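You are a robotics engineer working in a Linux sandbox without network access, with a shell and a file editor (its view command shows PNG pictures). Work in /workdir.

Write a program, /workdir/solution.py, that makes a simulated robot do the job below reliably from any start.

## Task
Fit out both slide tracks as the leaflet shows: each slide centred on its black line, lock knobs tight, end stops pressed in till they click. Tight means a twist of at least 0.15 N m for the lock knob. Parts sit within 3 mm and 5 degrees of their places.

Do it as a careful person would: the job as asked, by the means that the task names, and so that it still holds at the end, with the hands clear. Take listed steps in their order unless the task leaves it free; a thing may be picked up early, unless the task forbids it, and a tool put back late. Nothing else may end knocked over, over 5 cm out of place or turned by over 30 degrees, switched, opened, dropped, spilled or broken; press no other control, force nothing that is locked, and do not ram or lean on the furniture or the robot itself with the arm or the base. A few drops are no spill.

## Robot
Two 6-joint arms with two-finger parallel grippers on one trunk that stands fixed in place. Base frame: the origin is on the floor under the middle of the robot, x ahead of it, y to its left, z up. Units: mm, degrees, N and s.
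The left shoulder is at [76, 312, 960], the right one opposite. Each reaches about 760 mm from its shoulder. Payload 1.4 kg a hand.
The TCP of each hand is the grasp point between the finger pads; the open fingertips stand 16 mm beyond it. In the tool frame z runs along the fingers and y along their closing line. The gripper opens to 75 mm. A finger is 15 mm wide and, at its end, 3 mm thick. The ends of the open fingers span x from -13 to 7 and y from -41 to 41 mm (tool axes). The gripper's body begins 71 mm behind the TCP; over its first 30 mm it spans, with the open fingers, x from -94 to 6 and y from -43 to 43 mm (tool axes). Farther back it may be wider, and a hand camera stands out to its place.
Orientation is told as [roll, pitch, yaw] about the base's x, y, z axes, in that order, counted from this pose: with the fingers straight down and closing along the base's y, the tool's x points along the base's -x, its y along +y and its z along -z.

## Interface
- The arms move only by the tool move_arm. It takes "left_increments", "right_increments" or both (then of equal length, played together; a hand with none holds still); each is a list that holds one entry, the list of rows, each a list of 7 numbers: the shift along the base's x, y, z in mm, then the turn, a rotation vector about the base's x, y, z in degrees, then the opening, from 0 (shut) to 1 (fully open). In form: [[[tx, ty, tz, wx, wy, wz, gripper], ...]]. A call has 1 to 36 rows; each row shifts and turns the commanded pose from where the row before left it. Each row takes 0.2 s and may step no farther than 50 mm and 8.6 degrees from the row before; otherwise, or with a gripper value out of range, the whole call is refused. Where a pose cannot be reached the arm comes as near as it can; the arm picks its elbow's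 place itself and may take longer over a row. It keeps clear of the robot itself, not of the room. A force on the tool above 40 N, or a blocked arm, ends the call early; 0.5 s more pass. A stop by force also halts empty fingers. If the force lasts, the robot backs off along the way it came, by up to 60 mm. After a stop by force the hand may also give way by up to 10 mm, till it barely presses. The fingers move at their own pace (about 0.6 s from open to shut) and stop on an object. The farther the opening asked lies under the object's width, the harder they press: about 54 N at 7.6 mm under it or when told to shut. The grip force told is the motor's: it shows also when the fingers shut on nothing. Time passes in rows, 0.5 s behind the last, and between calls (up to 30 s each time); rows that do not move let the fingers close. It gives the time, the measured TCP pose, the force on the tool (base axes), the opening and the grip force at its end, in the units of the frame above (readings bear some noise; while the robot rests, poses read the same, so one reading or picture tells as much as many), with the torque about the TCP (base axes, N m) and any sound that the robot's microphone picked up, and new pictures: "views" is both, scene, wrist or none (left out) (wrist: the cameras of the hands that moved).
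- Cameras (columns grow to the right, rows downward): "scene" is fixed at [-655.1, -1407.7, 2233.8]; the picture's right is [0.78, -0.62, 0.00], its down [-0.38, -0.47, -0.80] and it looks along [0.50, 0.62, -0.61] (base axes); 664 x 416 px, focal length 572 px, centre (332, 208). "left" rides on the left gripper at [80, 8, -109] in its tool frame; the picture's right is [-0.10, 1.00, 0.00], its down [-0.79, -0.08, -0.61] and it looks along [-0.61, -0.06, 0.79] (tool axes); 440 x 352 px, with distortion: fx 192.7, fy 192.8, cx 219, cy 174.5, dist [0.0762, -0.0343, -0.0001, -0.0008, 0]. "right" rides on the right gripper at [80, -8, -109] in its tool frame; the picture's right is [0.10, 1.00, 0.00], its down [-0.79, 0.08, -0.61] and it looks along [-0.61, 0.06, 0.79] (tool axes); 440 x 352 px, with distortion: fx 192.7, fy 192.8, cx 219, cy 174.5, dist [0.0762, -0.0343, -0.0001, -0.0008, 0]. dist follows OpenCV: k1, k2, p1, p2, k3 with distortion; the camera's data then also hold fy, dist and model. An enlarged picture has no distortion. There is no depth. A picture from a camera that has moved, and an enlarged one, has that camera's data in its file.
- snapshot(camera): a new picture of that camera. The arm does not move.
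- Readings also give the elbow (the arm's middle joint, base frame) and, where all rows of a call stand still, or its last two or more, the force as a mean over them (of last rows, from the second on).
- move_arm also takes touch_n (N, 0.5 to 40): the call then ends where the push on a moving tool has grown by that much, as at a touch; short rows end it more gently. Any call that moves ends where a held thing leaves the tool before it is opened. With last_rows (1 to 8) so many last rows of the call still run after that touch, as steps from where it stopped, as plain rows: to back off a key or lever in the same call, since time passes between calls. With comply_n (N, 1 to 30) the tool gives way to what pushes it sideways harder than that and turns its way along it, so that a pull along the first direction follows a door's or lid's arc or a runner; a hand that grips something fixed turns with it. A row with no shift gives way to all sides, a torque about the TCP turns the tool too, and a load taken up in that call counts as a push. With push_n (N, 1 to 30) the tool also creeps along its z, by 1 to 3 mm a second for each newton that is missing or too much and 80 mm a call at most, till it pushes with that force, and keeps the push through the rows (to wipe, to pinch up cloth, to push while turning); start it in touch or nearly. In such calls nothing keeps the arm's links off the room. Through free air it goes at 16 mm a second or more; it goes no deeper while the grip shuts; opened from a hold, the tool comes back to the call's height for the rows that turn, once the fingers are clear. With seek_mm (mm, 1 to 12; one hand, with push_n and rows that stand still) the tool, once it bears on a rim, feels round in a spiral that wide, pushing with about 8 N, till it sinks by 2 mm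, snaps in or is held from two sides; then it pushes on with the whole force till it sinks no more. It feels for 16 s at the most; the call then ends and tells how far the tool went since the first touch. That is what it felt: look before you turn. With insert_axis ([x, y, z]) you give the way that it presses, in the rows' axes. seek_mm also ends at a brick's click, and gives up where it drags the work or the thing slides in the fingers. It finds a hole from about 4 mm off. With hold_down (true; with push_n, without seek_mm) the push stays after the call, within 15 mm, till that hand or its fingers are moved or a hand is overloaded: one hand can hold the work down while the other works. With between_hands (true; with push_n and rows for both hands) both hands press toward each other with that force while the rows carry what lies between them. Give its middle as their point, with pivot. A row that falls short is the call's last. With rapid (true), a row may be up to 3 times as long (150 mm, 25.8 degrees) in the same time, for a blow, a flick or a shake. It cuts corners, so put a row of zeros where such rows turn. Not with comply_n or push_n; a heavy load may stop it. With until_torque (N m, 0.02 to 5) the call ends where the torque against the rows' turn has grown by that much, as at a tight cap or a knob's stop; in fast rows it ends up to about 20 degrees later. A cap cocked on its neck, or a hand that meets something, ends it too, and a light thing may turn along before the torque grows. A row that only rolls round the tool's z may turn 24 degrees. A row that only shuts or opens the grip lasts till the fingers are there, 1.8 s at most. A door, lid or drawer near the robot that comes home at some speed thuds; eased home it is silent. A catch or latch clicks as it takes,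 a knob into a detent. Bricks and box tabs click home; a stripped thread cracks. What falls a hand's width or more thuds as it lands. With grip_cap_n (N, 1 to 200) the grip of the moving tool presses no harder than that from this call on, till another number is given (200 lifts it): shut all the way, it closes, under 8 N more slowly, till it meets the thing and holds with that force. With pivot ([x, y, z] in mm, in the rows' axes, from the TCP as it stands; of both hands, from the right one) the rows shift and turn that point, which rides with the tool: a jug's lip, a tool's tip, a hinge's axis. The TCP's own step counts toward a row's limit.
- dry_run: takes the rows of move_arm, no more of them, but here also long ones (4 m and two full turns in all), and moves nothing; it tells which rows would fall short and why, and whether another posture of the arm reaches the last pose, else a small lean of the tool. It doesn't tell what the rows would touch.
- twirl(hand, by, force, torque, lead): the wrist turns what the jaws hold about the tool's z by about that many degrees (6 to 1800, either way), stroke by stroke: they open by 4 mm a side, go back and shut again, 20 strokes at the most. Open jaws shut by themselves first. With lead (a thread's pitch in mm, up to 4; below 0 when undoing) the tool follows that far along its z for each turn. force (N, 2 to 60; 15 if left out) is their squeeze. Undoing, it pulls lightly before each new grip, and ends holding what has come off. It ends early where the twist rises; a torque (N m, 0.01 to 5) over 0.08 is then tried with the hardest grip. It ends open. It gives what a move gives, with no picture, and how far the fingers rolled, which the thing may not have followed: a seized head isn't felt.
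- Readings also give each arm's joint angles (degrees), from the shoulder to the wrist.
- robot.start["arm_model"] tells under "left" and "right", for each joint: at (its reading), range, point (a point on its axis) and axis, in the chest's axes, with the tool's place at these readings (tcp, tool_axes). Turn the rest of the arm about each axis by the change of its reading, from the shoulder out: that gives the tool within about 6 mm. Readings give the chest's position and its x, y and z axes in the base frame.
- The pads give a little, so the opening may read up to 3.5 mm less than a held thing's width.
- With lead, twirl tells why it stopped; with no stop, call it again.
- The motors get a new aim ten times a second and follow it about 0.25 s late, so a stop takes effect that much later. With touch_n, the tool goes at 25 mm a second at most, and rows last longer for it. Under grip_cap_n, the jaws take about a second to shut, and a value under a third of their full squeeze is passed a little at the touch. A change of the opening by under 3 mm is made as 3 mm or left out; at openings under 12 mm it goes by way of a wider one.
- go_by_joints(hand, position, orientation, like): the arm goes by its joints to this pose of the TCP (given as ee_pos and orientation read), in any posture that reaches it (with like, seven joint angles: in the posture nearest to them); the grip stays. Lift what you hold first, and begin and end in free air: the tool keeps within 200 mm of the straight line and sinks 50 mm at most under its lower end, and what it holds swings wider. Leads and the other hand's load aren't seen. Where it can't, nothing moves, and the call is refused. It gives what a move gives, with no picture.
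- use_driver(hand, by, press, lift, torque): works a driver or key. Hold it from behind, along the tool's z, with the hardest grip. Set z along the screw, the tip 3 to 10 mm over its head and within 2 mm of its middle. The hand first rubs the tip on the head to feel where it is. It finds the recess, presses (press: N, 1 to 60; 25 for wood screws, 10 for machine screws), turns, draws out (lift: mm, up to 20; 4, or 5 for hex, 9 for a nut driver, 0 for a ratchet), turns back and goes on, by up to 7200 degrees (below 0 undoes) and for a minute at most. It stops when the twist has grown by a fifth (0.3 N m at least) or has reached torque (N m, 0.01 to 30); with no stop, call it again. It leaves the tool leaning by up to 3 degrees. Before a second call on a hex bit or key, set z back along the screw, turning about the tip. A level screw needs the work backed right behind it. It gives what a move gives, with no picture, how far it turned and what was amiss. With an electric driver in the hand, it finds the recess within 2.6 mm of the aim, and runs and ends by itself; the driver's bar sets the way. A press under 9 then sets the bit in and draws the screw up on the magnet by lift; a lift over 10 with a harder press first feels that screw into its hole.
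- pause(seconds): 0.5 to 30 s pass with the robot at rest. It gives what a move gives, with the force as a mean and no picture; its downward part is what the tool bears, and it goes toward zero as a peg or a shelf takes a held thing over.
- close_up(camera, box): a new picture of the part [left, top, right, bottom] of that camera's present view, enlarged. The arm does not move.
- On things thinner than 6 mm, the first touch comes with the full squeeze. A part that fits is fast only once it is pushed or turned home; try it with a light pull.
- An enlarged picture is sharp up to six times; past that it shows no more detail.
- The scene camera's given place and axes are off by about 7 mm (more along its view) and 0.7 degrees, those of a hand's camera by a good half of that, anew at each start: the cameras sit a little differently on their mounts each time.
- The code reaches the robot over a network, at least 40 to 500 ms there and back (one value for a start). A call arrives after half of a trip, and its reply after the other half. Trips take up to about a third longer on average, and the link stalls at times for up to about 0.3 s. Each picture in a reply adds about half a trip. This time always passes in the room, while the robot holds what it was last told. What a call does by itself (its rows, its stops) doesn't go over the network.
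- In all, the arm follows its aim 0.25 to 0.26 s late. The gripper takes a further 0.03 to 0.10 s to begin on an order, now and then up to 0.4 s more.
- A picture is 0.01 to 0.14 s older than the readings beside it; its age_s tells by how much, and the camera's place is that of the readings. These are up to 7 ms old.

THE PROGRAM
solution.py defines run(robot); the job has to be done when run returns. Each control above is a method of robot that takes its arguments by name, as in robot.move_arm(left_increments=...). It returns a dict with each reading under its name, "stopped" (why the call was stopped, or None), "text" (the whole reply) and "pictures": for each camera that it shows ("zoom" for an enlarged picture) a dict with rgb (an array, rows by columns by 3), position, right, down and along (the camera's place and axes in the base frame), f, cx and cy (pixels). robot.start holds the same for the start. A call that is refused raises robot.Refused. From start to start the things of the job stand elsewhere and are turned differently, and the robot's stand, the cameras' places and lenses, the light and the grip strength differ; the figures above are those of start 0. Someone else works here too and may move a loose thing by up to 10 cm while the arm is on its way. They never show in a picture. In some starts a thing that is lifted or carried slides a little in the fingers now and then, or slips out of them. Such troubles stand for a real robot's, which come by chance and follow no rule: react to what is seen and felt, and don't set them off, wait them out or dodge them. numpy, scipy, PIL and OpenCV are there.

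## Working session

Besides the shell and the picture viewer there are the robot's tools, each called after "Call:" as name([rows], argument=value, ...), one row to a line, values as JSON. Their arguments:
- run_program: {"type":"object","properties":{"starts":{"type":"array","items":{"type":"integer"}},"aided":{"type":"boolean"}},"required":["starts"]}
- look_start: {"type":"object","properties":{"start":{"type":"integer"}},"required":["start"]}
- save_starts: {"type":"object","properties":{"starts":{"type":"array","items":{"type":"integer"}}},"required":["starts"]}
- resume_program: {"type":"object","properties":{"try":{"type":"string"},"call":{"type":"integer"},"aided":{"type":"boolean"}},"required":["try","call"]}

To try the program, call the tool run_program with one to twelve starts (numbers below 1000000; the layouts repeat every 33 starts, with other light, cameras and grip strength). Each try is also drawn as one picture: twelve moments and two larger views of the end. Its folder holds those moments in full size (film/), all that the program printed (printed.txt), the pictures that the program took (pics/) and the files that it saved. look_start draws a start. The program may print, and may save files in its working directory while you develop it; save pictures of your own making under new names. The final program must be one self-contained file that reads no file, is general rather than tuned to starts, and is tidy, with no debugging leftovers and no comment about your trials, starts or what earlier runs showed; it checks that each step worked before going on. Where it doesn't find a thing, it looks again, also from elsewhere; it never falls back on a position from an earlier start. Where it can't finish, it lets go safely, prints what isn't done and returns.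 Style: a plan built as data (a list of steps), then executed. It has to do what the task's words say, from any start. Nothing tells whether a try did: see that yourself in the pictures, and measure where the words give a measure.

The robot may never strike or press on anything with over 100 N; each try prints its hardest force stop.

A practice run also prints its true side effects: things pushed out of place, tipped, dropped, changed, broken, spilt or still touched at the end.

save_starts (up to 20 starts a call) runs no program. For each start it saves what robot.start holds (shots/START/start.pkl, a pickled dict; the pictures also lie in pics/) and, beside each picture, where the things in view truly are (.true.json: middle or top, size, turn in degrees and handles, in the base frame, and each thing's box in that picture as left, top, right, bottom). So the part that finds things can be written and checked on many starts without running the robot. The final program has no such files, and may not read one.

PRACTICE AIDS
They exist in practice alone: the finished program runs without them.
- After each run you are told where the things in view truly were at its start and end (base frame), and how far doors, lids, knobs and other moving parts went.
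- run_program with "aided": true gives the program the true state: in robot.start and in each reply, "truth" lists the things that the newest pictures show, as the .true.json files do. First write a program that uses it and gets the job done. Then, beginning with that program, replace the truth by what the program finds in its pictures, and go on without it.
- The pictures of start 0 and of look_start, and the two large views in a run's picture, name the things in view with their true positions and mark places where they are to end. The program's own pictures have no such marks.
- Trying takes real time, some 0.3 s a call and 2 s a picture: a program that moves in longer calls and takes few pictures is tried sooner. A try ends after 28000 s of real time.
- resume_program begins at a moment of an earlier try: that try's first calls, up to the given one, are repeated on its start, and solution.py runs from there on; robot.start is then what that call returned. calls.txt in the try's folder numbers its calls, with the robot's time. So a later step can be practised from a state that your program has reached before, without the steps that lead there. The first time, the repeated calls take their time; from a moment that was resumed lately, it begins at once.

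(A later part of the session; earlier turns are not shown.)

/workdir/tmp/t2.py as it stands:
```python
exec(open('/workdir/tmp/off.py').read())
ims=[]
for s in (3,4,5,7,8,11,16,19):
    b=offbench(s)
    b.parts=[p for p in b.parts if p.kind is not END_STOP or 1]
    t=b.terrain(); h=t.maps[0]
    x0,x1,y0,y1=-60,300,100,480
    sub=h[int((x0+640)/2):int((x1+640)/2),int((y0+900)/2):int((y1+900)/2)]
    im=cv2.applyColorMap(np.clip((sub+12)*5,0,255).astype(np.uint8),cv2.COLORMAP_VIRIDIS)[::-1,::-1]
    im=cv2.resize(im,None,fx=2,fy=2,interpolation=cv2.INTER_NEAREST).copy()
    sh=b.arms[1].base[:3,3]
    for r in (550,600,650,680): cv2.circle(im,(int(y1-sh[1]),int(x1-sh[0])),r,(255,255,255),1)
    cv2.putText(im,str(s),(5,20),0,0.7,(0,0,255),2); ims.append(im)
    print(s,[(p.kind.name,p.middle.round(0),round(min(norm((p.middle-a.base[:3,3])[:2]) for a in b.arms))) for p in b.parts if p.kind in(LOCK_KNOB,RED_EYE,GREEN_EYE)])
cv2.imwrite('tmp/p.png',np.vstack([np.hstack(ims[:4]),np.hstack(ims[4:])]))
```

```bash
cd /workdir; cat src/c_models.py src/d_arm.py
```

```text
# ---------------------------------------------------------------- the bench and the parts

BENCH = -12.0
BENCH_LOW, BENCH_HIGH = np.array([-240.0, -640.0]), np.array([335.0, 468.0])
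BOARD_HALF = np.array([95.0, 230.0])
TRACK_X, TRACK_TOP, TRACK_END, STOP_Y = 48.0, 12.0, 150.0, 128.0
BOSS = np.array([18.6, 0.0, 31.5])
PIN_TIP = np.array([0.0, 0.0, -35.0])
PIN_FREE, THREAD_LENGTH = 6.5, 6.0
KNOB_HOME = BOSS[2] - PIN_TIP[2] - PIN_FREE - THREAD_LENGTH
SIDES = (1, -1)


def board_shape():
    solids, lines = [box(-95, 95, -230, 230, BENCH, 0)], []
    for x in (TRACK_X, -TRACK_X):
        solids += [box(x - 12, x + 12, -141.5, 141.5, 7, TRACK_TOP), plain(box(x - 5, x + 5, -141.5, 141.5, 0, 7))]
        for s in SIDES:
            nose = [(12, 141.5), (9, TRACK_END), (-9, TRACK_END), (-12, 141.5)]
            solids.append(prism([(x + s * across, s * along) for across, along in nose], 7, TRACK_TOP))
            lines += drawn(ring((x, s * STOP_Y, TRACK_TOP), 3.5, count=12), Z)
    for y in (-75, 0, 75):
        lines += drawn([(-91, y - 2, 0), (91, y - 2, 0), (91, y + 2, 0), (-91, y + 2, 0)], Z)
    return Shape(solids, lines, spacing=3.5)


def runner(length):
    """The C-shaped body that every slide has."""
    return [box(-length, length, -17, 17, 12.8, 18, 0.5)] + [
        solid for s in SIDES for solid in (box(-length, length, s * 12.45, s * 17, 6.2, 12.8, 0.5),
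                                           box(-length, length, s * 6.5, s * 17, 0, 6.2, 0.5))]


BOARD = board_shape()
SNAP = Shape(runner(16) + [cylinder(0, 0, 7.5, 18, 19.4), plain(cylinder(0, 0, 4.4, 18, 23)), plain(cylinder(0, 0, 3.6, 18, 25))],
             drawn(ring((0, 0, 25), 3.7), Z) + [stroke((-16, s * 17, z), (16, s * 17, z), s * Y) for s in SIDES for z in (6.2, 12.8)])
EYE = Shape(runner(16) + [box(-14, 14, -5, 5, 18, 40, 0.5)],
            [edge for s in SIDES for edge in drawn(ring((0, s * 5, 29), 6.7, X, Z), s * Y)])
CAR = Shape(runner(31) + [box(-29.2, -5.4, s * 4.6, s * 9.5, 18, 44.3, 0.5) for s in SIDES]
            + [cylinder(BOSS[0], 0, 7.6, 18, BOSS[2])],
            [edge for s in SIDES for edge in drawn(ring((-17.5, s * 9.5, 33.7), 3.5, X, Z), s * Y)]
            + drawn(ring(BOSS, 4.3), Z))
STOP = Shape([box(-12, 12, -17, 17, 12.3, 23.2, 2)] + [box(-12, 12, s * 12.6, s * 17, 0, 12.3, 0.7) for s in SIDES])
KNOB = Shape([cylinder(0, 0, 12.2, -7, 6.9), cylinder(0, 0, 5.9, -23, -7), cylinder(0, 0, 3, PIN_TIP[2], -23)],
             drawn(ring((0, 0, 6.9), 5), Z), roughness=0.75)

HOOD_FRAME = [box(-168, 142, -624, -509, BENCH, 24), box(-170, 130, -640, -513, BENCH, 176)]
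NEXT_JOB = [box(-240, 335, -900, -624, BENCH, 40), box(60, 335, -900, -690, BENCH, 260)]
SCREW_BOX, WEBBING, KNOB_BLOCK = box(228, 295, -514, -406, BENCH, 30), cylinder(240, 350, 62, BENCH, 14), \
    box(53, 87, 282, 375, BENCH, 5)
FURNITURE = Shape([plain(solid) for solid in HOOD_FRAME + NEXT_JOB + [SCREW_BOX, WEBBING, KNOB_BLOCK]])
ROBOT_DECK = Shape([plain(box(-100, 170, -460, 460, 833, 905))])


def leaflet_shape(margin):
    """The leaning leaflet as a ramp of slabs, with the edges of its face."""
    xs = np.linspace(-96, 37, 14)
    solids = [box(a - margin, 96 + margin, -210 - margin, 210 + margin, 0, (b + 96) * 2) for a, b in zip(xs, xs[1:])]
    return Shape([plain(solid) for solid in solids])


LEAFLET, LEAFLET_ANYWHERE = leaflet_shape(4), leaflet_shape(60)
LEAFLET_FACE = Shape([plain(box(0, 1, 0, 1, -2, -1))],
                     drawn([(-96, -210, 0), (37, -210, 265), (37, 210, 265), (-96, 210, 0)], -X), spacing=6)


# ---------------------------------------------------------------- the gripper, in the tool's axes

OPEN, SHUT = 75.0, -2.1
PAD, LENS = np.array([0.0, 0.0, 9.0]), np.array([80.0, 0.0, -109.0])
FINGER_SECTIONS = [(16, -7, 2.7), (-12, -30, 7.5), (-45, -58, 21.1), (-60, -94, 28), (-71, -94, 28)]


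def finger_shape(side):
    """One finger with its pad at y = 0, a little oversize. A section is (z, x of its back, thickness)."""
    rings = [[(x, side * y, z + 0.6) for x in (back - 0.6, 7) for y in (-0.6, thick + 0.6)]
             for z, back, thick in FINGER_SECTIONS]
    return Shape([Solid(a + b) for a, b in zip(rings, rings[1:])])


def finger_edges(gap):
    """The fingers' outline as the hand's own camera sees it."""
    lines = [((6, 3.1, 13), (6.1, 7, -9.5)), ((6.1, 8.5, -14.5), (6.4, 19, -40)), ((5.5, 0.9, 16), (5.8, 1.9, 16))]
    if gap > 5:
        lines += [((3, 0.1, 15.7), (-4.6, -0.15, 14.8)), ((-10.2, -0.1, 10.9), (-35.3, 1.05, -18.3))]
    return Shape([plain(box(-91, -90, 0, 1, -91, -90))],
                 [stroke(*(np.add(ends, Y * gap / 2) * [1, s, 1]), X) for ends in lines for s in SIDES], spacing=0.9)


FINGERS = {side: finger_shape(side) for side in SIDES}
PALM = Shape([plain(box(-94, 11, -48, 48, -101, -70)), plain(cylinder(-44, 0, 32, -170, -101))])
TIP_POINTS = np.array([(x, y, z) for z, back, thick in ((16, -6, 2.7), (9, -12, 3.9), (2, -18, 5.1), (-5, -24, 6.3))
                       for x in np.linspace(back, 6, 5) for y in (0, thick)])
PAD_POINTS = np.array([(x, 0, z) for z in range(17, -30, -3) for x in np.linspace(0.85 * z - 22, 8, 12)])
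FINGER_POINTS = np.array([(x, y, z) for z, back, thick in ((-16, -33, 9), (-30, -45, 15), (-45, -58, 21), (-60, -94, 28))
                          for x in np.linspace(back + 3, 3, 3 - z // 15) for y in (5, thick - 3)])
PALM_POINTS = np.array(list(itertools.product(np.linspace(-94, 6, 7), np.linspace(-43, 43, 6), (-71, -101))))
BOOM_POINTS = np.linspace((0, 0, -125), (70, 0, -122), 6)
CAMERA_POINTS = np.array([(88, 8, -119), (88, -8, -119)])


def gripper(gap):
    return [(FINGERS[s], pose(Y * s * gap / 2)) for s in SIDES] + [(PALM, pose())]


class Terrain:
    """The height of everything on the bench, on a grid."""

    CELL, CORNER, SIZE = 2.0, np.array([-640.0, -900.0]), np.array([560, 820])

    def __init__(self, placed):
        self.maps = {0: np.full(self.SIZE, BENCH, np.float32)}
        bodies = [apply(frame, solid.corners) for shape, frame in placed for solid in shape.solids]
        for corners in sorted(bodies, key=lambda corners: corners[:, 2].max()):
            cells = ((corners[:, :2] - self.CORNER) / self.CELL * 16)[:, ::-1].astype(np.int32)
            cv2.fillConvexPoly(self.maps[0], cv2.convexHull(np.ascontiguousarray(cells)), float(corners[:, 2].max()), shift=4)

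    def height(self, points, radius=0):
        """The greatest height within the radius of each point."""
        if radius not in self.maps:
            size = 2 * int(radius / self.CELL) + 1
            kernel = cv2.getStructuringElement(cv2.MORPH_ELLIPSE if radius < 20 else cv2.MORPH_RECT, (size, size))
            self.maps[radius] = cv2.dilate(self.maps[0], kernel)
        cells = np.clip(((points[..., :2] - self.CORNER) / self.CELL + 0.5).astype(int), 0, self.SIZE - 1)
        return self.maps[radius][cells[..., 0], cells[..., 1]]

    def headroom(self, points, radius, margin=0):
        """How far balls of that radius (last but one axis) could sink, keeping a margin to the sides."""
        return (points[..., 2] - radius - self.height(points, radius + margin)).min(-1)


# ---------------------------------------------------------------- one arm: its errors, its moves and its camera

class Trouble(Exception):
    """Something went other than planned; a new look may mend it."""


JOINT_LAG = np.array([0.25, 0.8, 0.6, 0.45, 0.35, 0.35])
STIFFNESS = np.radians([80.0, 80.0, 80.0, 10.0, 10.0, 10.0])
ERROR_SIZES = np.array([2.0] * 6 + [30.0] * 3 + [1.5, 1.5, 4.0] + [1.0] * 3 + [0.4] * 3)
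POSE_NOISE = spread(0.5, 0.1)


def camera_pose(picture):
    left, _, right = np.linalg.svd(np.array([picture["right"], picture["down"], picture["along"]]).T)
    return pose(picture["position"], left @ right)


def rows_through(aims, pace, grip):
    """The rows of move_arm that lead through these joint angles, at most pace mm each."""
    rows = []
    for start, end in zip(aims, aims[1:]):
        count = int(np.abs(end - start).max() // 8) + 1
        while np.abs(end - start).max() > 1e-6:
            tools = link_frames(np.linspace(start, end, count + 1))[-1]
            steps = np.array([difference(a, b) for a, b in zip(tools, tools[1:])])
            excess = max(norm(steps[:, :3], axis=1).max() / pace, norm(steps[:, 3:], axis=1).max() / min(8.2, pace / 3))
            if excess <= 1:
                rows += [step + [grip] for step in steps.tolist()]
                break
            count = max(count + 1, int(count * excess))
    return rows


class Arm:
    def __init__(self, robot, hand):
        self.robot, self.hand = robot, hand
        self.side = 1 if hand == "left" else -1
        self.heard = ""
        self.read(robot.start)
        self.told_mount = inv(SHOULDER[hand] @ link_frames(self.joints)[-1]) @ camera_pose(robot.start["pictures"][hand])
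        self.mount = self.told_mount
        self.base, self.errors, self.mend, self.sightings = SHOULDER[hand], np.zeros(18), pose(), []
        self.aim, self.halt = self.joints, None
        self.lag = np.array([JOINT_LAG, -JOINT_LAG])
        self.opening, self.load, self.held = OPEN, None, None

    def read(self, reply):
        turned = Rotation.from_euler("xyz", reply[self.hand + "_orientation"], degrees=True).as_matrix()
        self.joints = joints_for(inv(SHOULDER[self.hand]) @ pose(reply[self.hand + "_ee_pos"], turned) @ TOOL_DOWN)
        self.gap, self.torque = reply[self.hand + "_finger_gap"], reply[self.hand + "_torque"][2]
        self.heard += str(reply.get("heard") or "")
        self.reply = reply

    # Where the arm truly is. Its errors are six joint offsets, a step of its base and a step of its tool;
    # the mend is what the latest look showed beyond these.

    def frames(self, joints, errors=None):
        base, errors = (self.mend @ self.base, self.errors) if errors is None else (self.base, errors)
        frames = [nudged(base, errors[6:12]) @ frame for frame in link_frames(joints + errors[:6])]
        return frames[:-1] + [nudged(frames[-1], errors[12:])]

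    @property
    def tool(self):
        return self.frames(self.joints)[-1]

    @property
    def camera(self):
        return self.tool @ self.mount

    def solve(self, tools):
        base = nudged(self.mend @ self.base, self.errors[6:12])
        return joints_for(inv(base) @ tools @ inv(nudged(pose(), self.errors[12:]))) - self.errors[:6]

    def strain(self, joints):
        """A cost for being near a joint's limit or full stretch; infinite where there is no room to work."""
        room = np.minimum(joints - JOINT_LOW, JOINT_HIGH - joints).min(-1)
        bend = joints[..., 2] - ELBOW_BEND + min(self.errors[2], 0)
        cost = np.maximum(12 - room, 0) * 0.15 + np.maximum(50 - bend, 0) ** 2 / 300 + np.maximum(bend - 125, 0) * 0.1
        return np.where((room > 3) & (bend > 14), cost, np.inf)

    def headroom(self, terrain, joints, gaps, load=None, margin=0):
        """How far the arm could sink from each of these postures, with the load's points (tool axes) in the hand."""
        frames = self.frames(joints)
        tool = frames[-1]
        aside = (tool[:, :3, 1] * np.reshape(gaps, (-1, 1)) / 2)[:, None]
        groups = [(apply(tool, points * [1, s, 1]) + s * aside, radius)
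                  for points, radius in ((TIP_POINTS, 2), (FINGER_POINTS, 6)) for s in SIDES]
        groups += [(apply(tool, PALM_POINTS), 8), (apply(tool, BOOM_POINTS), 12), (apply(tool, CAMERA_POINTS), 18),
                   (apply(frames[5], [(0, 0, 50), (0, 0, 0)]), 36), (apply(frames[3], [(0, 0, 0), (70, 0, 73)]), 44),
                   (apply(frames[2], [(0, 0, 130), (0, 0, 190)]), 44)]
        if load is not None:
            groups.append((apply(tool, load), 2))
        return np.min([terrain.headroom(points, radius, margin) for points, radius in groups], axis=0)

    # Learning the errors from pictures.

    def learn(self):
        """Fits the errors to all sightings: (joints, the camera's pose as seen, its covariance)."""
        joints = np.array([sighting[0] for sighting in self.sightings])
        back = inv(np.array([sighting[1] for sighting in self.sightings]))
        weights = np.linalg.cholesky(inv(np.array([sighting[2] for sighting in self.sightings]) + POSE_NOISE))

        def misses(errors):
            change = back @ self.frames(joints, errors)[-1] @ self.mount
            steps = np.hstack([change[:, :3, 3], Rotation.from_matrix(change[:, :3, :3]).as_rotvec(degrees=True)])
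            return np.einsum("nij,ni->nj", weights, steps)

        for _ in range(4):
            miss = misses(self.errors)
            trust = np.repeat(1 / (1 + (miss ** 2).sum(1) / 25), 6)
            slope = np.array([(misses(self.errors + 0.01 * step) - miss).ravel() / 0.01 for step in np.eye(18)])
            self.information = (slope * trust) @ slope.T + np.diag(ERROR_SIZES ** -2)
            self.errors = self.errors - np.linalg.solve(
                self.information, (slope * trust) @ miss.ravel() + self.errors / ERROR_SIZES ** 2)
        self.mend = pose()

    def doubt(self):
        """The covariance of the camera's present pose, in its own axes."""
        cameras = [self.frames(self.joints, self.errors + 0.01 * step)[-1] @ self.mount for step in np.eye(19, 18)]
        slope = np.array([offset(cameras[-1], camera) / 0.01 for camera in cameras[:-1]])
        return slope.T @ inv(self.information) @ slope + POSE_NOISE

    def find_fingers(self):
        """Finds how the camera sits on the gripper from the outline of the open and the shut fingers."""
        anchor, covariance = inv(self.told_mount), spread(4, 0.35)
        frame = anchor
        for gap in (SHUT, OPEN):
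            self.grip(max(gap, 0))
            view, edges = self.picture((120, 110, 320, 270), covered=False), finger_edges(gap)
            if gap == SHUT:
                frame = view.best_swing(edges, frame, 30)[0] @ frame
            fit = fit_shape([view], edges, frame, covariance, (10, 7, 4, 2, 2), anchor)
            if fit.score < 0.55:
                return False
            anchor = frame = fit.frame
            covariance = inv(inv(covariance) + fit.information) + spread(0.1, 0.02)
        self.mount = inv(frame)
        return True

    def picture(self, area=FULL_PICTURE, covered=True):
        picture = self.robot.close_up(camera=self.hand, box=[float(edge) for edge in area])["pictures"]["zoom"]
        self.joints = joints_for(inv(SHOULDER[self.hand]) @ camera_pose(picture) @ inv(self.told_mount))
        return View(picture, [(shape, inv(self.mount) @ frame) for shape, frame in gripper(self.gap) if covered])

    def close_up(self, point, radius):
        """A picture of what lies within the radius of a point."""
        x, y, depth = apply(inv(self.camera), point)
        depth = max(depth, 40.0)
        half = np.clip(193 * radius * math.hypot(x, y, depth) / depth ** 2, 30, 176) * np.array([1.25, 1])
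        middle = np.clip(np.array([x, y]) / depth * 193 + (219, 174.5), half, FULL_PICTURE[2:] - half)
        return self.picture([*(middle - half), *(middle + half)])

    # Moving. Each joint comes to rest short of its aim, so the aims lie that much beyond the goals.

    def send(self, rows, **options):
        for first in range(0, len(rows), 36):
            reply = self.robot.move_arm(**{self.hand + "_increments": [rows[first:first + 36]]}, **options)
            self.read(reply)
            if reply["stopped"] or any("out of reach" in key for key in reply):
                self.halt = reply["stopped"] or "out of reach"
                self.get_in_step()
                return False
        return True

    def still(self, count=1):
        return [[0.0] * 6 + [self.opening / OPEN]] * count

    def grip(self, opening, **options):
        self.opening = float(np.clip(opening, 0, OPEN))
        return self.send(self.still(2), **options)

    def get_in_step(self):
        """Sets the robot's aim, which is unknown at first and after a call that ended early, to where the arm is."""
        tool = SHOULDER[self.hand] @ link_frames(self.joints)[-1] @ TOOL_DOWN
        turned = Rotation.from_matrix(tool[:3, :3]).as_euler("xyz", degrees=True)
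        self.aim = self.joints
        try:
            self.read(self.robot.go_by_joints(hand=self.hand, position=tool[:3, 3].tolist(), orientation=turned.tolist(),
                                              like=list(self.reply[self.hand + "_joint angles"])))
        except self.robot.Refused:
            pass

    def drive(self, path, pace=40.0, free=True, winds=None, hold=1, **options):
        """Goes through a list of postures, and in free air learns how far each joint stays behind its aim.

        Winds are added to the aims, to press on something.
        """
        if not np.isfinite(path).all():
            raise Trouble("a place is out of reach")
        aims, here, start = [self.aim], self.joints, self.joints
        for goal, wind in zip(path, np.zeros(np.shape(path)) if winds is None else winds):
            step = goal - here
            lag = self.lag.mean(0) + (self.lag[0] - self.lag[1]) / 2 * np.clip(step / 0.12, -1, 1)
            if winds is None and np.abs(here + lag - aims[-1]).max() > 0.3 and np.abs(step).max() > 0.6:
                aims.append(here + lag)
            aims.append(goal + lag + wind)
            here = goal
        aims = np.clip(aims, JOINT_LOW + [0, 0, 16, 0, 0, 0], JOINT_HIGH)
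        rows = rows_through(aims, pace, self.opening / OPEN)
        if rows and norm(rows[-1][:3]) > 4 and winds is None:
            rows[-1:] = [[share * step for step in rows[-1][:6]] + rows[-1][6:] for share in (0.55, 0.3, 0.15)]
        self.aim = aims[-1]
        if not self.send(rows + self.still(hold), **options):
            return False
        if free:
            moved = np.array([np.minimum(way * step, way * (self.joints - start)) > 0.5 for way in SIDES])
            self.lag += 0.15 * moved * np.clip(self.aim - self.joints - self.lag, -1, 1)
        return True

    def glide(self, goal, pace=15.0, free=True, **options):
        """Takes the tool to a pose in a straight line."""
        start = self.tool
        step = difference(start, goal)
        shares = np.linspace(0, 1, int(max(norm(step[:3]) / 30, norm(step[3:]) / 8)) + 2)[1:]
        tools = np.array([pose(start[:3, 3] + s * step[:3], rot(s * step[3:]) @ start[:3, :3]) for s in shares])
        if not self.drive(self.solve(tools), pace, free, **options):
            raise Trouble(f"the {self.hand} arm was stopped: {self.halt}")

    def wind_up(self, joints, force, point, torque=(0, 0, 0)):
        """How far the joints' aims must lie beyond a posture for a point of the tool to exert a force and a torque."""
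        frames = self.frames(joints)
        lever = apply(frames[-1], point) - np.array([frame[:3, 3] for frame in frames[:-1]])
        axes = np.array([frame[:3, axis] for frame, (axis, _, _) in zip(frames, LINKS)])
        return (axes * (np.cross(lever / 1000, force) + torque)).sum(1) / STIFFNESS

    def bear(self, steps, point, pace=8.0, hold=1):
        """Goes through (tool pose, force) steps in touch with the work. The forces act at a point of the tool."""
        path = self.solve(np.array([tool for tool, _ in steps]))
        winds = [self.wind_up(joints, force, point) for joints, (_, force) in zip(path, steps)]
        return self.drive(path, pace, False, winds, hold)

    def settle(self, goal, tolerance, point=PAD, tries=6):
        """Glides to a pose and corrects till a point of the tool is within the tolerance (per axis) of its place."""
        for _ in range(tries):
            self.glide(goal)
            if (np.abs(apply(goal, point) - apply(self.tool, point)) <= tolerance).all():
                return True
        return False
```

```bash
cd /workdir; cat exp/dev.py exp/t2.py; cat tmp/dv.py tmp/sum.sh tmp/sh.sh tmp/replay.py tmp/ed.py; ls runs | tail -30
```

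```text
# ======================= development wrapper =======================
import pickle, time, os, functools, traceback, sys
np.set_printoptions(precision=2, suppress=True, linewidth=220)
_LOG = open('dev.txt', 'w'); _T0 = time.time(); _DEPTH = [0]
def L(*a):
    _LOG.write(f'{_REC.n:4d} ' + ' ' * _DEPTH[0] + ' ' + ' '.join(str(x) for x in a) + '\n'); _LOG.flush()
class Rec:
    def __init__(s): s.n = 0; s.robot = None
    def attach(s, robot):
        s.robot = robot; s.start = robot.start; s.Refused = robot.Refused; s.f = open('calls.pkl', 'wb'); s.truth = robot.start.get('truth')
        s.dump('start', {}, robot.start); return s
    def dump(s, name, kw, rep):
        r = dict(rep)
        if 'pictures' in r: r['pictures'] = {k: {**p, 'rgb': cv2.imencode('.png', np.ascontiguousarray(p['rgb']), [cv2.IMWRITE_PNG_COMPRESSION, 1])[1]} for k, p in r['pictures'].items()}
        pickle.dump((s.n, name, kw, r), s.f); s.f.flush()
    def __getattr__(s, name):
        fn = getattr(s.robot, name)
        def call(**kw):
            try: rep = fn(**kw)
            except s.Refused as e:
                L('REFUSED', name, e); raise
            s.n += 1; s.dump(name, kw, rep); s.truth = rep.get('truth', s.truth)
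            odd = {k: v for k, v in rep.items() if 'of its own' not in k and not k.startswith(('left_', 'right_', 'chest', 'left joints', 'right joints')) and k not in ('text', 'time_s', 'pictures', 'truth', 'stops so far') and v is not None}
            if odd: L('>>', str({k: v for k, v in odd.items() if not k.startswith('stopped in')})[:130])
            return rep
        return call
_REC = Rec()
def _s(v):
    if isinstance(v, Fit): return f'Fit({v.score:.2f},{v.count},{_s(v.frame)})'
    if isinstance(v, Part): return f'<{v.kind.name} {_s(v.frame)}>'
    if isinstance(v, Kind): return v.name
    if isinstance(v, Arm): return v.hand
    if isinstance(v, np.ndarray):
        if v.shape == (4, 4): return f'{v[:3, 3].round(1)}{rotvec(v).round(1)}'
        return str(v.round(1)) if v.size <= 8 else f'arr{v.shape}'
    if isinstance(v, (list, tuple)): return '(' + ','.join(_s(x) for x in v[:4]) + (f',..{len(v)}' if len(v) > 4 else '') + ')'
    if isinstance(v, float): return f'{v:.2f}'
    if isinstance(v, (int, str, bool, np.bool_)) or v is None: return str(v)
    return type(v).__name__
def trace(cls, name, enter=False, post=None, args=True):
    fn = getattr(cls, name)
    @functools.wraps(fn)
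    def w(self, *a, **k):
        head = name + (' ' + ' '.join(_s(x) for x in a) + ''.join(f' {n}={_s(x)}' for n, x in k.items()) if args else '')
        if enter: L(head + ' {', f'[real {time.time() - _T0:.0f}]')
        _DEPTH[0] += 1
        try: r = fn(self, *a, **k)
        except Exception as e:
            _DEPTH[0] -= 1; L(name, 'RAISED', repr(e)); raise
        _DEPTH[0] -= 1
        L('}' if enter else head, '->', _s(r), post(self, r, *a, **k) if post else '')
        return r
    setattr(cls, name, w)
def _drive(s, r, path, *a, **k):
    return f"{s.hand[0]} t{s.reply['time_s']} n{len(path)} q{s.joints.round(0)} dq{s.joints - path[-1]} dp{(s.tool[:3, 3] - s.frames(path[-1])[-1][:3, 3]).round(1)} at{s.tool[:3, 3].round(1)} F{s.reply[s.hand + '_contact_force']} gap{s.gap} T{s.torque}"
trace(Arm, 'drive', post=_drive, args=False)
trace(Arm, 'grip', post=lambda s, r, *a, **k: f"gap {s.gap} force {s.reply[s.hand + '_finger_force']} at{s.tool[:3, 3].round(1)}")
trace(Arm, 'find_fingers', post=lambda s, r: offset(s.told_mount, s.mount))
trace(Bench, 'note', post=lambda s, r, arm, *a: f'mend at tool {difference(inv(arm.mend) @ arm.tool, arm.tool)}')
trace(Bench, 'see_leaflet', args=False, post=lambda s, r, *a: f'{s.leaflet_merit:.2f} {_s(s.leaflet[1])}')
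trace(Bench, 'calibrate', True, post=lambda s, r, arm: f'{arm.errors} deck {_s(inv(s.deck))}')
trace(Bench, 'match', args=False, post=lambda s, r, arm, view, kind, *a, **k: kind.name)
trace(Bench, 'identify', post=lambda s, r, *a: _truth(s, r) if r else ''); trace(Bench, 'survey', True)
trace(Hands, 'pick', True); trace(Hands, 'put_down', True); trace(Hands, 'locate', post=lambda s, r, arm, part, *a, **k: _s(part) + _truth(s, part))
trace(Hands, 'see_load', post=lambda s, r, arm, *a, **k: _s(arm.held) + ' -> ' + _s(arm.tool @ arm.held) + _truth(s, Part(arm.load.kind, arm.tool @ arm.held)))
trace(Hands, 'lose'); trace(Arm, 'settle', args=False)
_plan = plan_carry
def plan_carry(b, part, *a, **k):
    t = time.time(); c = _plan(b, part, *a, **k)
    if c is None: L('PLAN none', _s(part)); return c
    L('PLAN', _s(part), c.arm.hand, 'w', c.width, 'o', round(c.opening), 'lean', _lean(part.frame @ c.pick), '>', _lean(c.target @ c.grip), 'to', _s(c.target), c.final, f'{time.time() - t:.1f}s')
    return c
def _lean(t): return round(math.degrees(math.acos(np.clip(-t[2, 2], -1, 1))))
_fs = fit_shape
def fit_shape(views, shape, *a, **k):
    f = _fs(views, shape, *a, **k); _LAST[0] = f; return f
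_LAST = [None]
_BC={0:(560,0),1:(560,-50),2:(510,100),3:(510,-100),4:(510,-100),8:(510,-100),16:(510,-100),5:(460,-150),6:(510,0),11:(510,0),7:(510,100),9:(510,100),10:(510,100),12:(460,-50),14:(460,100),15:(460,0),17:(460,0),19:(410,-200),13:(460,50),18:(510,-100)}
def _truth(b, part):
    s = f' last {_LAST[0].score:.2f}/{_LAST[0].count}'
    if not _REC.truth: return s
    c = np.array([*_BC[int(getattr(_REC.robot, '__dict__', {}).get('run', os.getcwd()).split('start')[-1]) % 33], 752])
    ts = [t for t in _REC.truth if t['name'] in part.kind.name]
    if not ts: return s
    t = min(ts, key=lambda t: norm(np.array(t['centre']) - c - part.middle))
    return s + f" TRUTH d{(part.middle - np.array(t['centre']) + c).round(1)} yaw {t['yaw']} tilt {t['tilt']}"
class _P(pickle.Pickler):
    def persistent_id(s, o):
        if o is _REC or isinstance(o, Rec): return '_REC'
        if isinstance(o, (Kind, Shape)): return next((n for n, v in globals().items() if v is o), None)
class _U(pickle.Unpickler):
    def persistent_load(s, n): return globals()[n]
    def find_class(s, m, n): return globals()[n] if n in globals() and isinstance(globals()[n], type) else super().find_class(m, n)
def _flat(o): return {k: v for k, v in o.__dict__.items()}
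def save(b, note='', **extra):
    ix = lambda lst, o: next((i for i, x in enumerate(lst) if x is o), None)
    arms = [{**_flat(a), 'load': ix(b.parts, a.load), 'reply': {k: v for k, v in a.reply.items() if k != 'pictures'}} for a in b.arms]
    st = {**_flat(b), 'arms': arms, 'parts': [_flat(p) for p in b.parts], 'busy': ix(b.arms, b.busy), 'shunned': []}
    with open(f'state_{_REC.n}.pkl', 'wb') as f: _P(f).dump((st, extra))
    L('SAVED', note, f'[real {time.time() - _T0:.0f}]')
def restore(cls, run, n):
    st, extra = _U(open(f'/workdir/runs/{run}/state_{n}.pkl', 'rb')).load(); _REC.n = n
    b = cls.__new__(cls); b.__dict__.update(st); b.parts = [Part(**p) for p in st['parts']]; b.arms = []
    for d in st['arms']:
        a = Arm.__new__(Arm); a.__dict__.update(d); a.load = None if d['load'] is None else b.parts[d['load']]; b.arms.append(a)
    b.busy = None if st['busy'] is None else b.arms[st['busy']]
    return b, extra
for _n in ('straddle','find_hole','press','insert','twist','tighten','recover','set_aside','rake'): trace(Fitter, _n, True)
trace(Fitter,'plan_twist',post=lambda s,r,*a: f'lean {_lean(r[1][0])}')
trace(Fitter,'enter',True); trace(Fitter,'cheapest',args=False,post=lambda s,r,*a: f'lean {_lean(r[1])}')
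_co=carry_out
def carry_out(robot,fitter,step):
    L('STEP',step.text,f'[real {time.time() - _T0:.0f}]'); save(fitter,'before step',step=PLAN.index(step)); return _co(robot,fitter,step)
_at=attempt
def attempt(robot,action,*a):
    t=_at(robot,action,*a)
    if t is not None: L('TROUBLE',repr(t)[:110],'' if isinstance(t,Trouble) else ''.join(traceback.format_exception(t)))
    return t
print=lambda *a: None if a[0].startswith('Trouble') else L('PRINT',*a)
_run=run
def run(robot):
    try: _run(_REC.attach(robot))
    except Exception: L('CRASH',traceback.format_exc())
    L('END',f'[real {time.time() - _T0:.0f}]')
def go_on(robot,runname,n,steps=None):
    _REC.attach(robot); b,ex=restore(Fitter,runname,n)
    try:
        for step in ([PLAN[i] for i in steps] if steps else PLAN[ex['step']:]):
            if not carry_out(_REC,b,step): L('FAILED'); break
        save(b,'end',step=len(PLAN))
    except Exception: L('CRASH',traceback.format_exc())
    L('END',f'[real {time.time() - _T0:.0f}]')
trace(Fitter, 'push', True); trace(Fitter, 'plan_push', post=lambda s, r, *a: f'lean {_lean(r[1])}')

# sabotage: drop loads near the board
_hover=Hands.hover; _DROPPED=[]; _RNG=np.random.default_rng(int(''.join(c for c in os.getcwd() if c.isdigit()) or 0))
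def hover(self,arm,tool,height=HOVER):
    if arm.load and abs(tool[0,3])<110 and abs(tool[1,3])<240 and _DROPPED.count(arm.load.kind)<1 and _RNG.random()<_P_DROP:
        _DROPPED.append(arm.load.kind); here=arm.tool[:3,3]
        for _ in range(30):
            p=tool[:3,3]+unit(here-tool[:3,3])*_RNG.uniform(0,110)+_RNG.normal(0,8,3); p[2]=tool[2,3]+height+_RNG.uniform(0,35)
            q=arm.solve(pose(p,tool[:3,:3]))
            if np.isfinite(arm.strain(q)) and self.route(arm,q,12): break
        self.travel(arm,q); L('DROP',arm.load.kind.name,p.round()); arm.grip(arm.gap+12); arm.grip(0)
        raise Trouble('dropped on purpose')
    return _hover(self,arm,tool,height)
Hands.hover=hover; _P_DROP=0.7
_survey=Bench.survey
def survey(self,arm,lie=AS_LAID,*a,**k):
    self.count=getattr(self,'count',0)+(lie==PROPPED and bool(self.missing()))
    if self.count>2 and self.missing(): raise KeyboardInterrupt
    r=_survey(self,arm,lie,*a,**k)
    if not self.missing(): self.count=0
    return r
Bench.survey=survey
_run2=run
def run(robot):
    try: _run2(robot)
    except KeyboardInterrupt: L('END gave up')
PLAN[:]=PLAN[:10]
_ins=Fitter.fit_knob
def _only_insert(self,x):
    if not self.seated(LOCK_KNOB,x,0): self.insert(self.loose(LOCK_KNOB,on_track(x,0)),self.seated(HINGE_CAR,x,0))
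PLAN[9]=Step('insert knob',_only_insert,(PORT,)); PLAN.append(Step('insert knob',_only_insert,(STARBOARD,)))
exec(open('/workdir/tmp/lib2.py').read())
from replay import *
os.chdir('/workdir/tmp'); exec(open('/workdir/exp/dev.py').read())
def parts_room(arm,t,q,gap,margin=0):
    out=[]; oh=Terrain.headroom
    def h(s,p,r,m=0):
        v=oh(s,p,r,m); out.append(round(float(v.min()))); return v
    Terrain.headroom=h; arm.headroom(t,np.atleast_2d(q),gap,margin=margin); Terrain.headroom=oh; return out
import builtins; print=builtins.print
#!/bin/bash
# sum.sh NNN : one compact line per start
for d in $(ls -d /workdir/runs/$1_start* | sort -t t -k3 -n); do
python - $d <<'P'
import sys,re
d=sys.argv[1]; o=[]; step=-1; last=None; n=0
for l in open(d+'/dev.txt'):
    m=re.match(r' *(\d+) +(STEP|TROUBLE|CRASH|END|PRINT|REFUSED|>>) ?(.*)',l)
    if not m: continue
    c,k,t=m.groups()
    if k=='STEP': step+=1; continue
    if k=='>>':
        if 'snap' in t and 'stopped' not in t or 'torque grew' in t: continue
        t=re.sub(r"stopped in row \d+ \(\w+ hand\): ","",t)[1:58]
    if k=='TROUBLE': t=re.sub(r"^(\w)\w+\(.(the )?",r"\1:",t)[:60].rstrip("')\" ")
    if k=='PRINT': t=t[:30]
    if k=='END': t='END '+t
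    if k=='CRASH': t='CRASH'
    if t==last: n+=1; continue
    o.append((f'x{n+1} ' if n else '')+f'[{step}@{c}] {t}'); last=t; n=0
print(d.split('_')[-1],'; '.join(o if len(o)<12 else o[:8]+['...']+o[-2:]))
P
done
#!/bin/bash
# sh.sh run from to [grep -v pattern]
awk -v a=${2:-0} -v b=${3:-99999} '{n=$1+0} /^ *[0-9]+ /{cur=n} cur>=a && cur<=b' /workdir/runs/$1/dev.txt | grep -Ev "${4:-NOTHING}|^ +~|^    [a-z]|File .*in w$|match ->| note | settle |SAVED|^ *[0-9]+ +\} -> None *$| RAISED " | sed -E 's/ +/ /g; s/\[ /[/g; s/ \]/]/g; s/ dq\[[^]]*\]//; s/-> None//; s/drive -> True/dr/; s/ t[0-9.]+ n[0-9]+ / /; s/locate (\w+) <[^>]*> [^>]*-> /loc \1 /; s/\[real [0-9]+\]//; s/-0\.([] ])/0\1/g; s/\.([] ])/\1/g; s/ T-?[0-9.]+$//; s/grip_cap_n=//' | { [ -z "$Q" ] && sed -E 's/ q\[[^]]*\]//' || cat; } | cut -c1-${W:-150}
import pickle, cv2, numpy as np
def load(run):
    out=[]
    with open(f'/workdir/runs/{run}/calls.pkl','rb') as f:
        while True:
            try: out.append(pickle.load(f))
            except Exception: break
    return out
def decode(rep):
    r=dict(rep)
    if 'pictures' in r: r['pictures']={k:{**p,'rgb':cv2.imdecode(p['rgb'],cv2.IMREAD_UNCHANGED)} for k,p in r['pictures'].items()}
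    return r
class End(Exception): pass
class Fake:
    class Refused(Exception): pass
    def __init__(s,run,upto=10**9):
        s.run=run; s.calls=load(run); s.start=decode(s.calls[0][3]); s.i=0; s.upto=upto
    def __getattr__(s,name):
        def call(**kw):
            s.i+=1
            if s.i>=len(s.calls) or s.i>s.upto: raise End()
            n,nm,k,r=s.calls[s.i]
            assert nm==name,(s.i,nm,name)
            return decode(r)
        return call
def pics(run,ns,out,cols=3,scale=1):
    c=load(run); ims=[]
    for n in ns:
        r=decode(c[n][3])
        for k,p in r.get('pictures',{}).items():
            im=p['rgb'][...,::-1].copy(); cv2.putText(im,str(n),(5,20),0,0.7,(0,0,255),2); ims.append(im)
    h=max(i.shape[0] for i in ims); w=max(i.shape[1] for i in ims)
    M=np.zeros((h*((len(ims)+cols-1)//cols),w*cols,3),np.uint8)
    for j,i in enumerate(ims): M[j//cols*h:j//cols*h+i.shape[0],j%cols*w:j%cols*w+i.shape[1]]=i
    cv2.imwrite(out,cv2.resize(M,None,fx=scale,fy=scale,interpolation=cv2.INTER_AREA))
if __name__=='__main__':
    import sys
    pics(sys.argv[1],[int(a) for a in sys.argv[4:]],'/workdir/tmp/p.png',int(sys.argv[2]),float(sys.argv[3]))
def sub(f,a,b,cnt=1):
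    f='/workdir/src/'+[n for n in __import__('os').listdir('/workdir/src') if n.startswith(f)][0] if len(f)==1 else f
    s=open(f).read(); assert s.count(a)>=1,(f,a); assert cnt==0 or s.count(a)==1,('many',f,a); open(f,'w').write(s.replace(a,b))
def between(f,a,b,new):
    f='/workdir/src/'+[n for n in __import__('os').listdir('/workdir/src') if n.startswith(f)][0] if len(f)==1 else f
    s=open(f).read(); i=s.index(a); j=s.index(b,i) if b else len(s); open(f,'w').write(s[:i]+new+s[j:])
032_start3
032_start5
032_start6
033_start14
034_start10
035_start0
035_start1
035_start17
035_start18
035_start19
035_start37
035_start38
035_start40
035_start43
035_start45
035_start47
035_start9
036_start43
037_start33
037_start34
037_start35
037_start36
037_start39
037_start41
037_start42
037_start44
037_start46
037_start48
037_start49
037_start50
```

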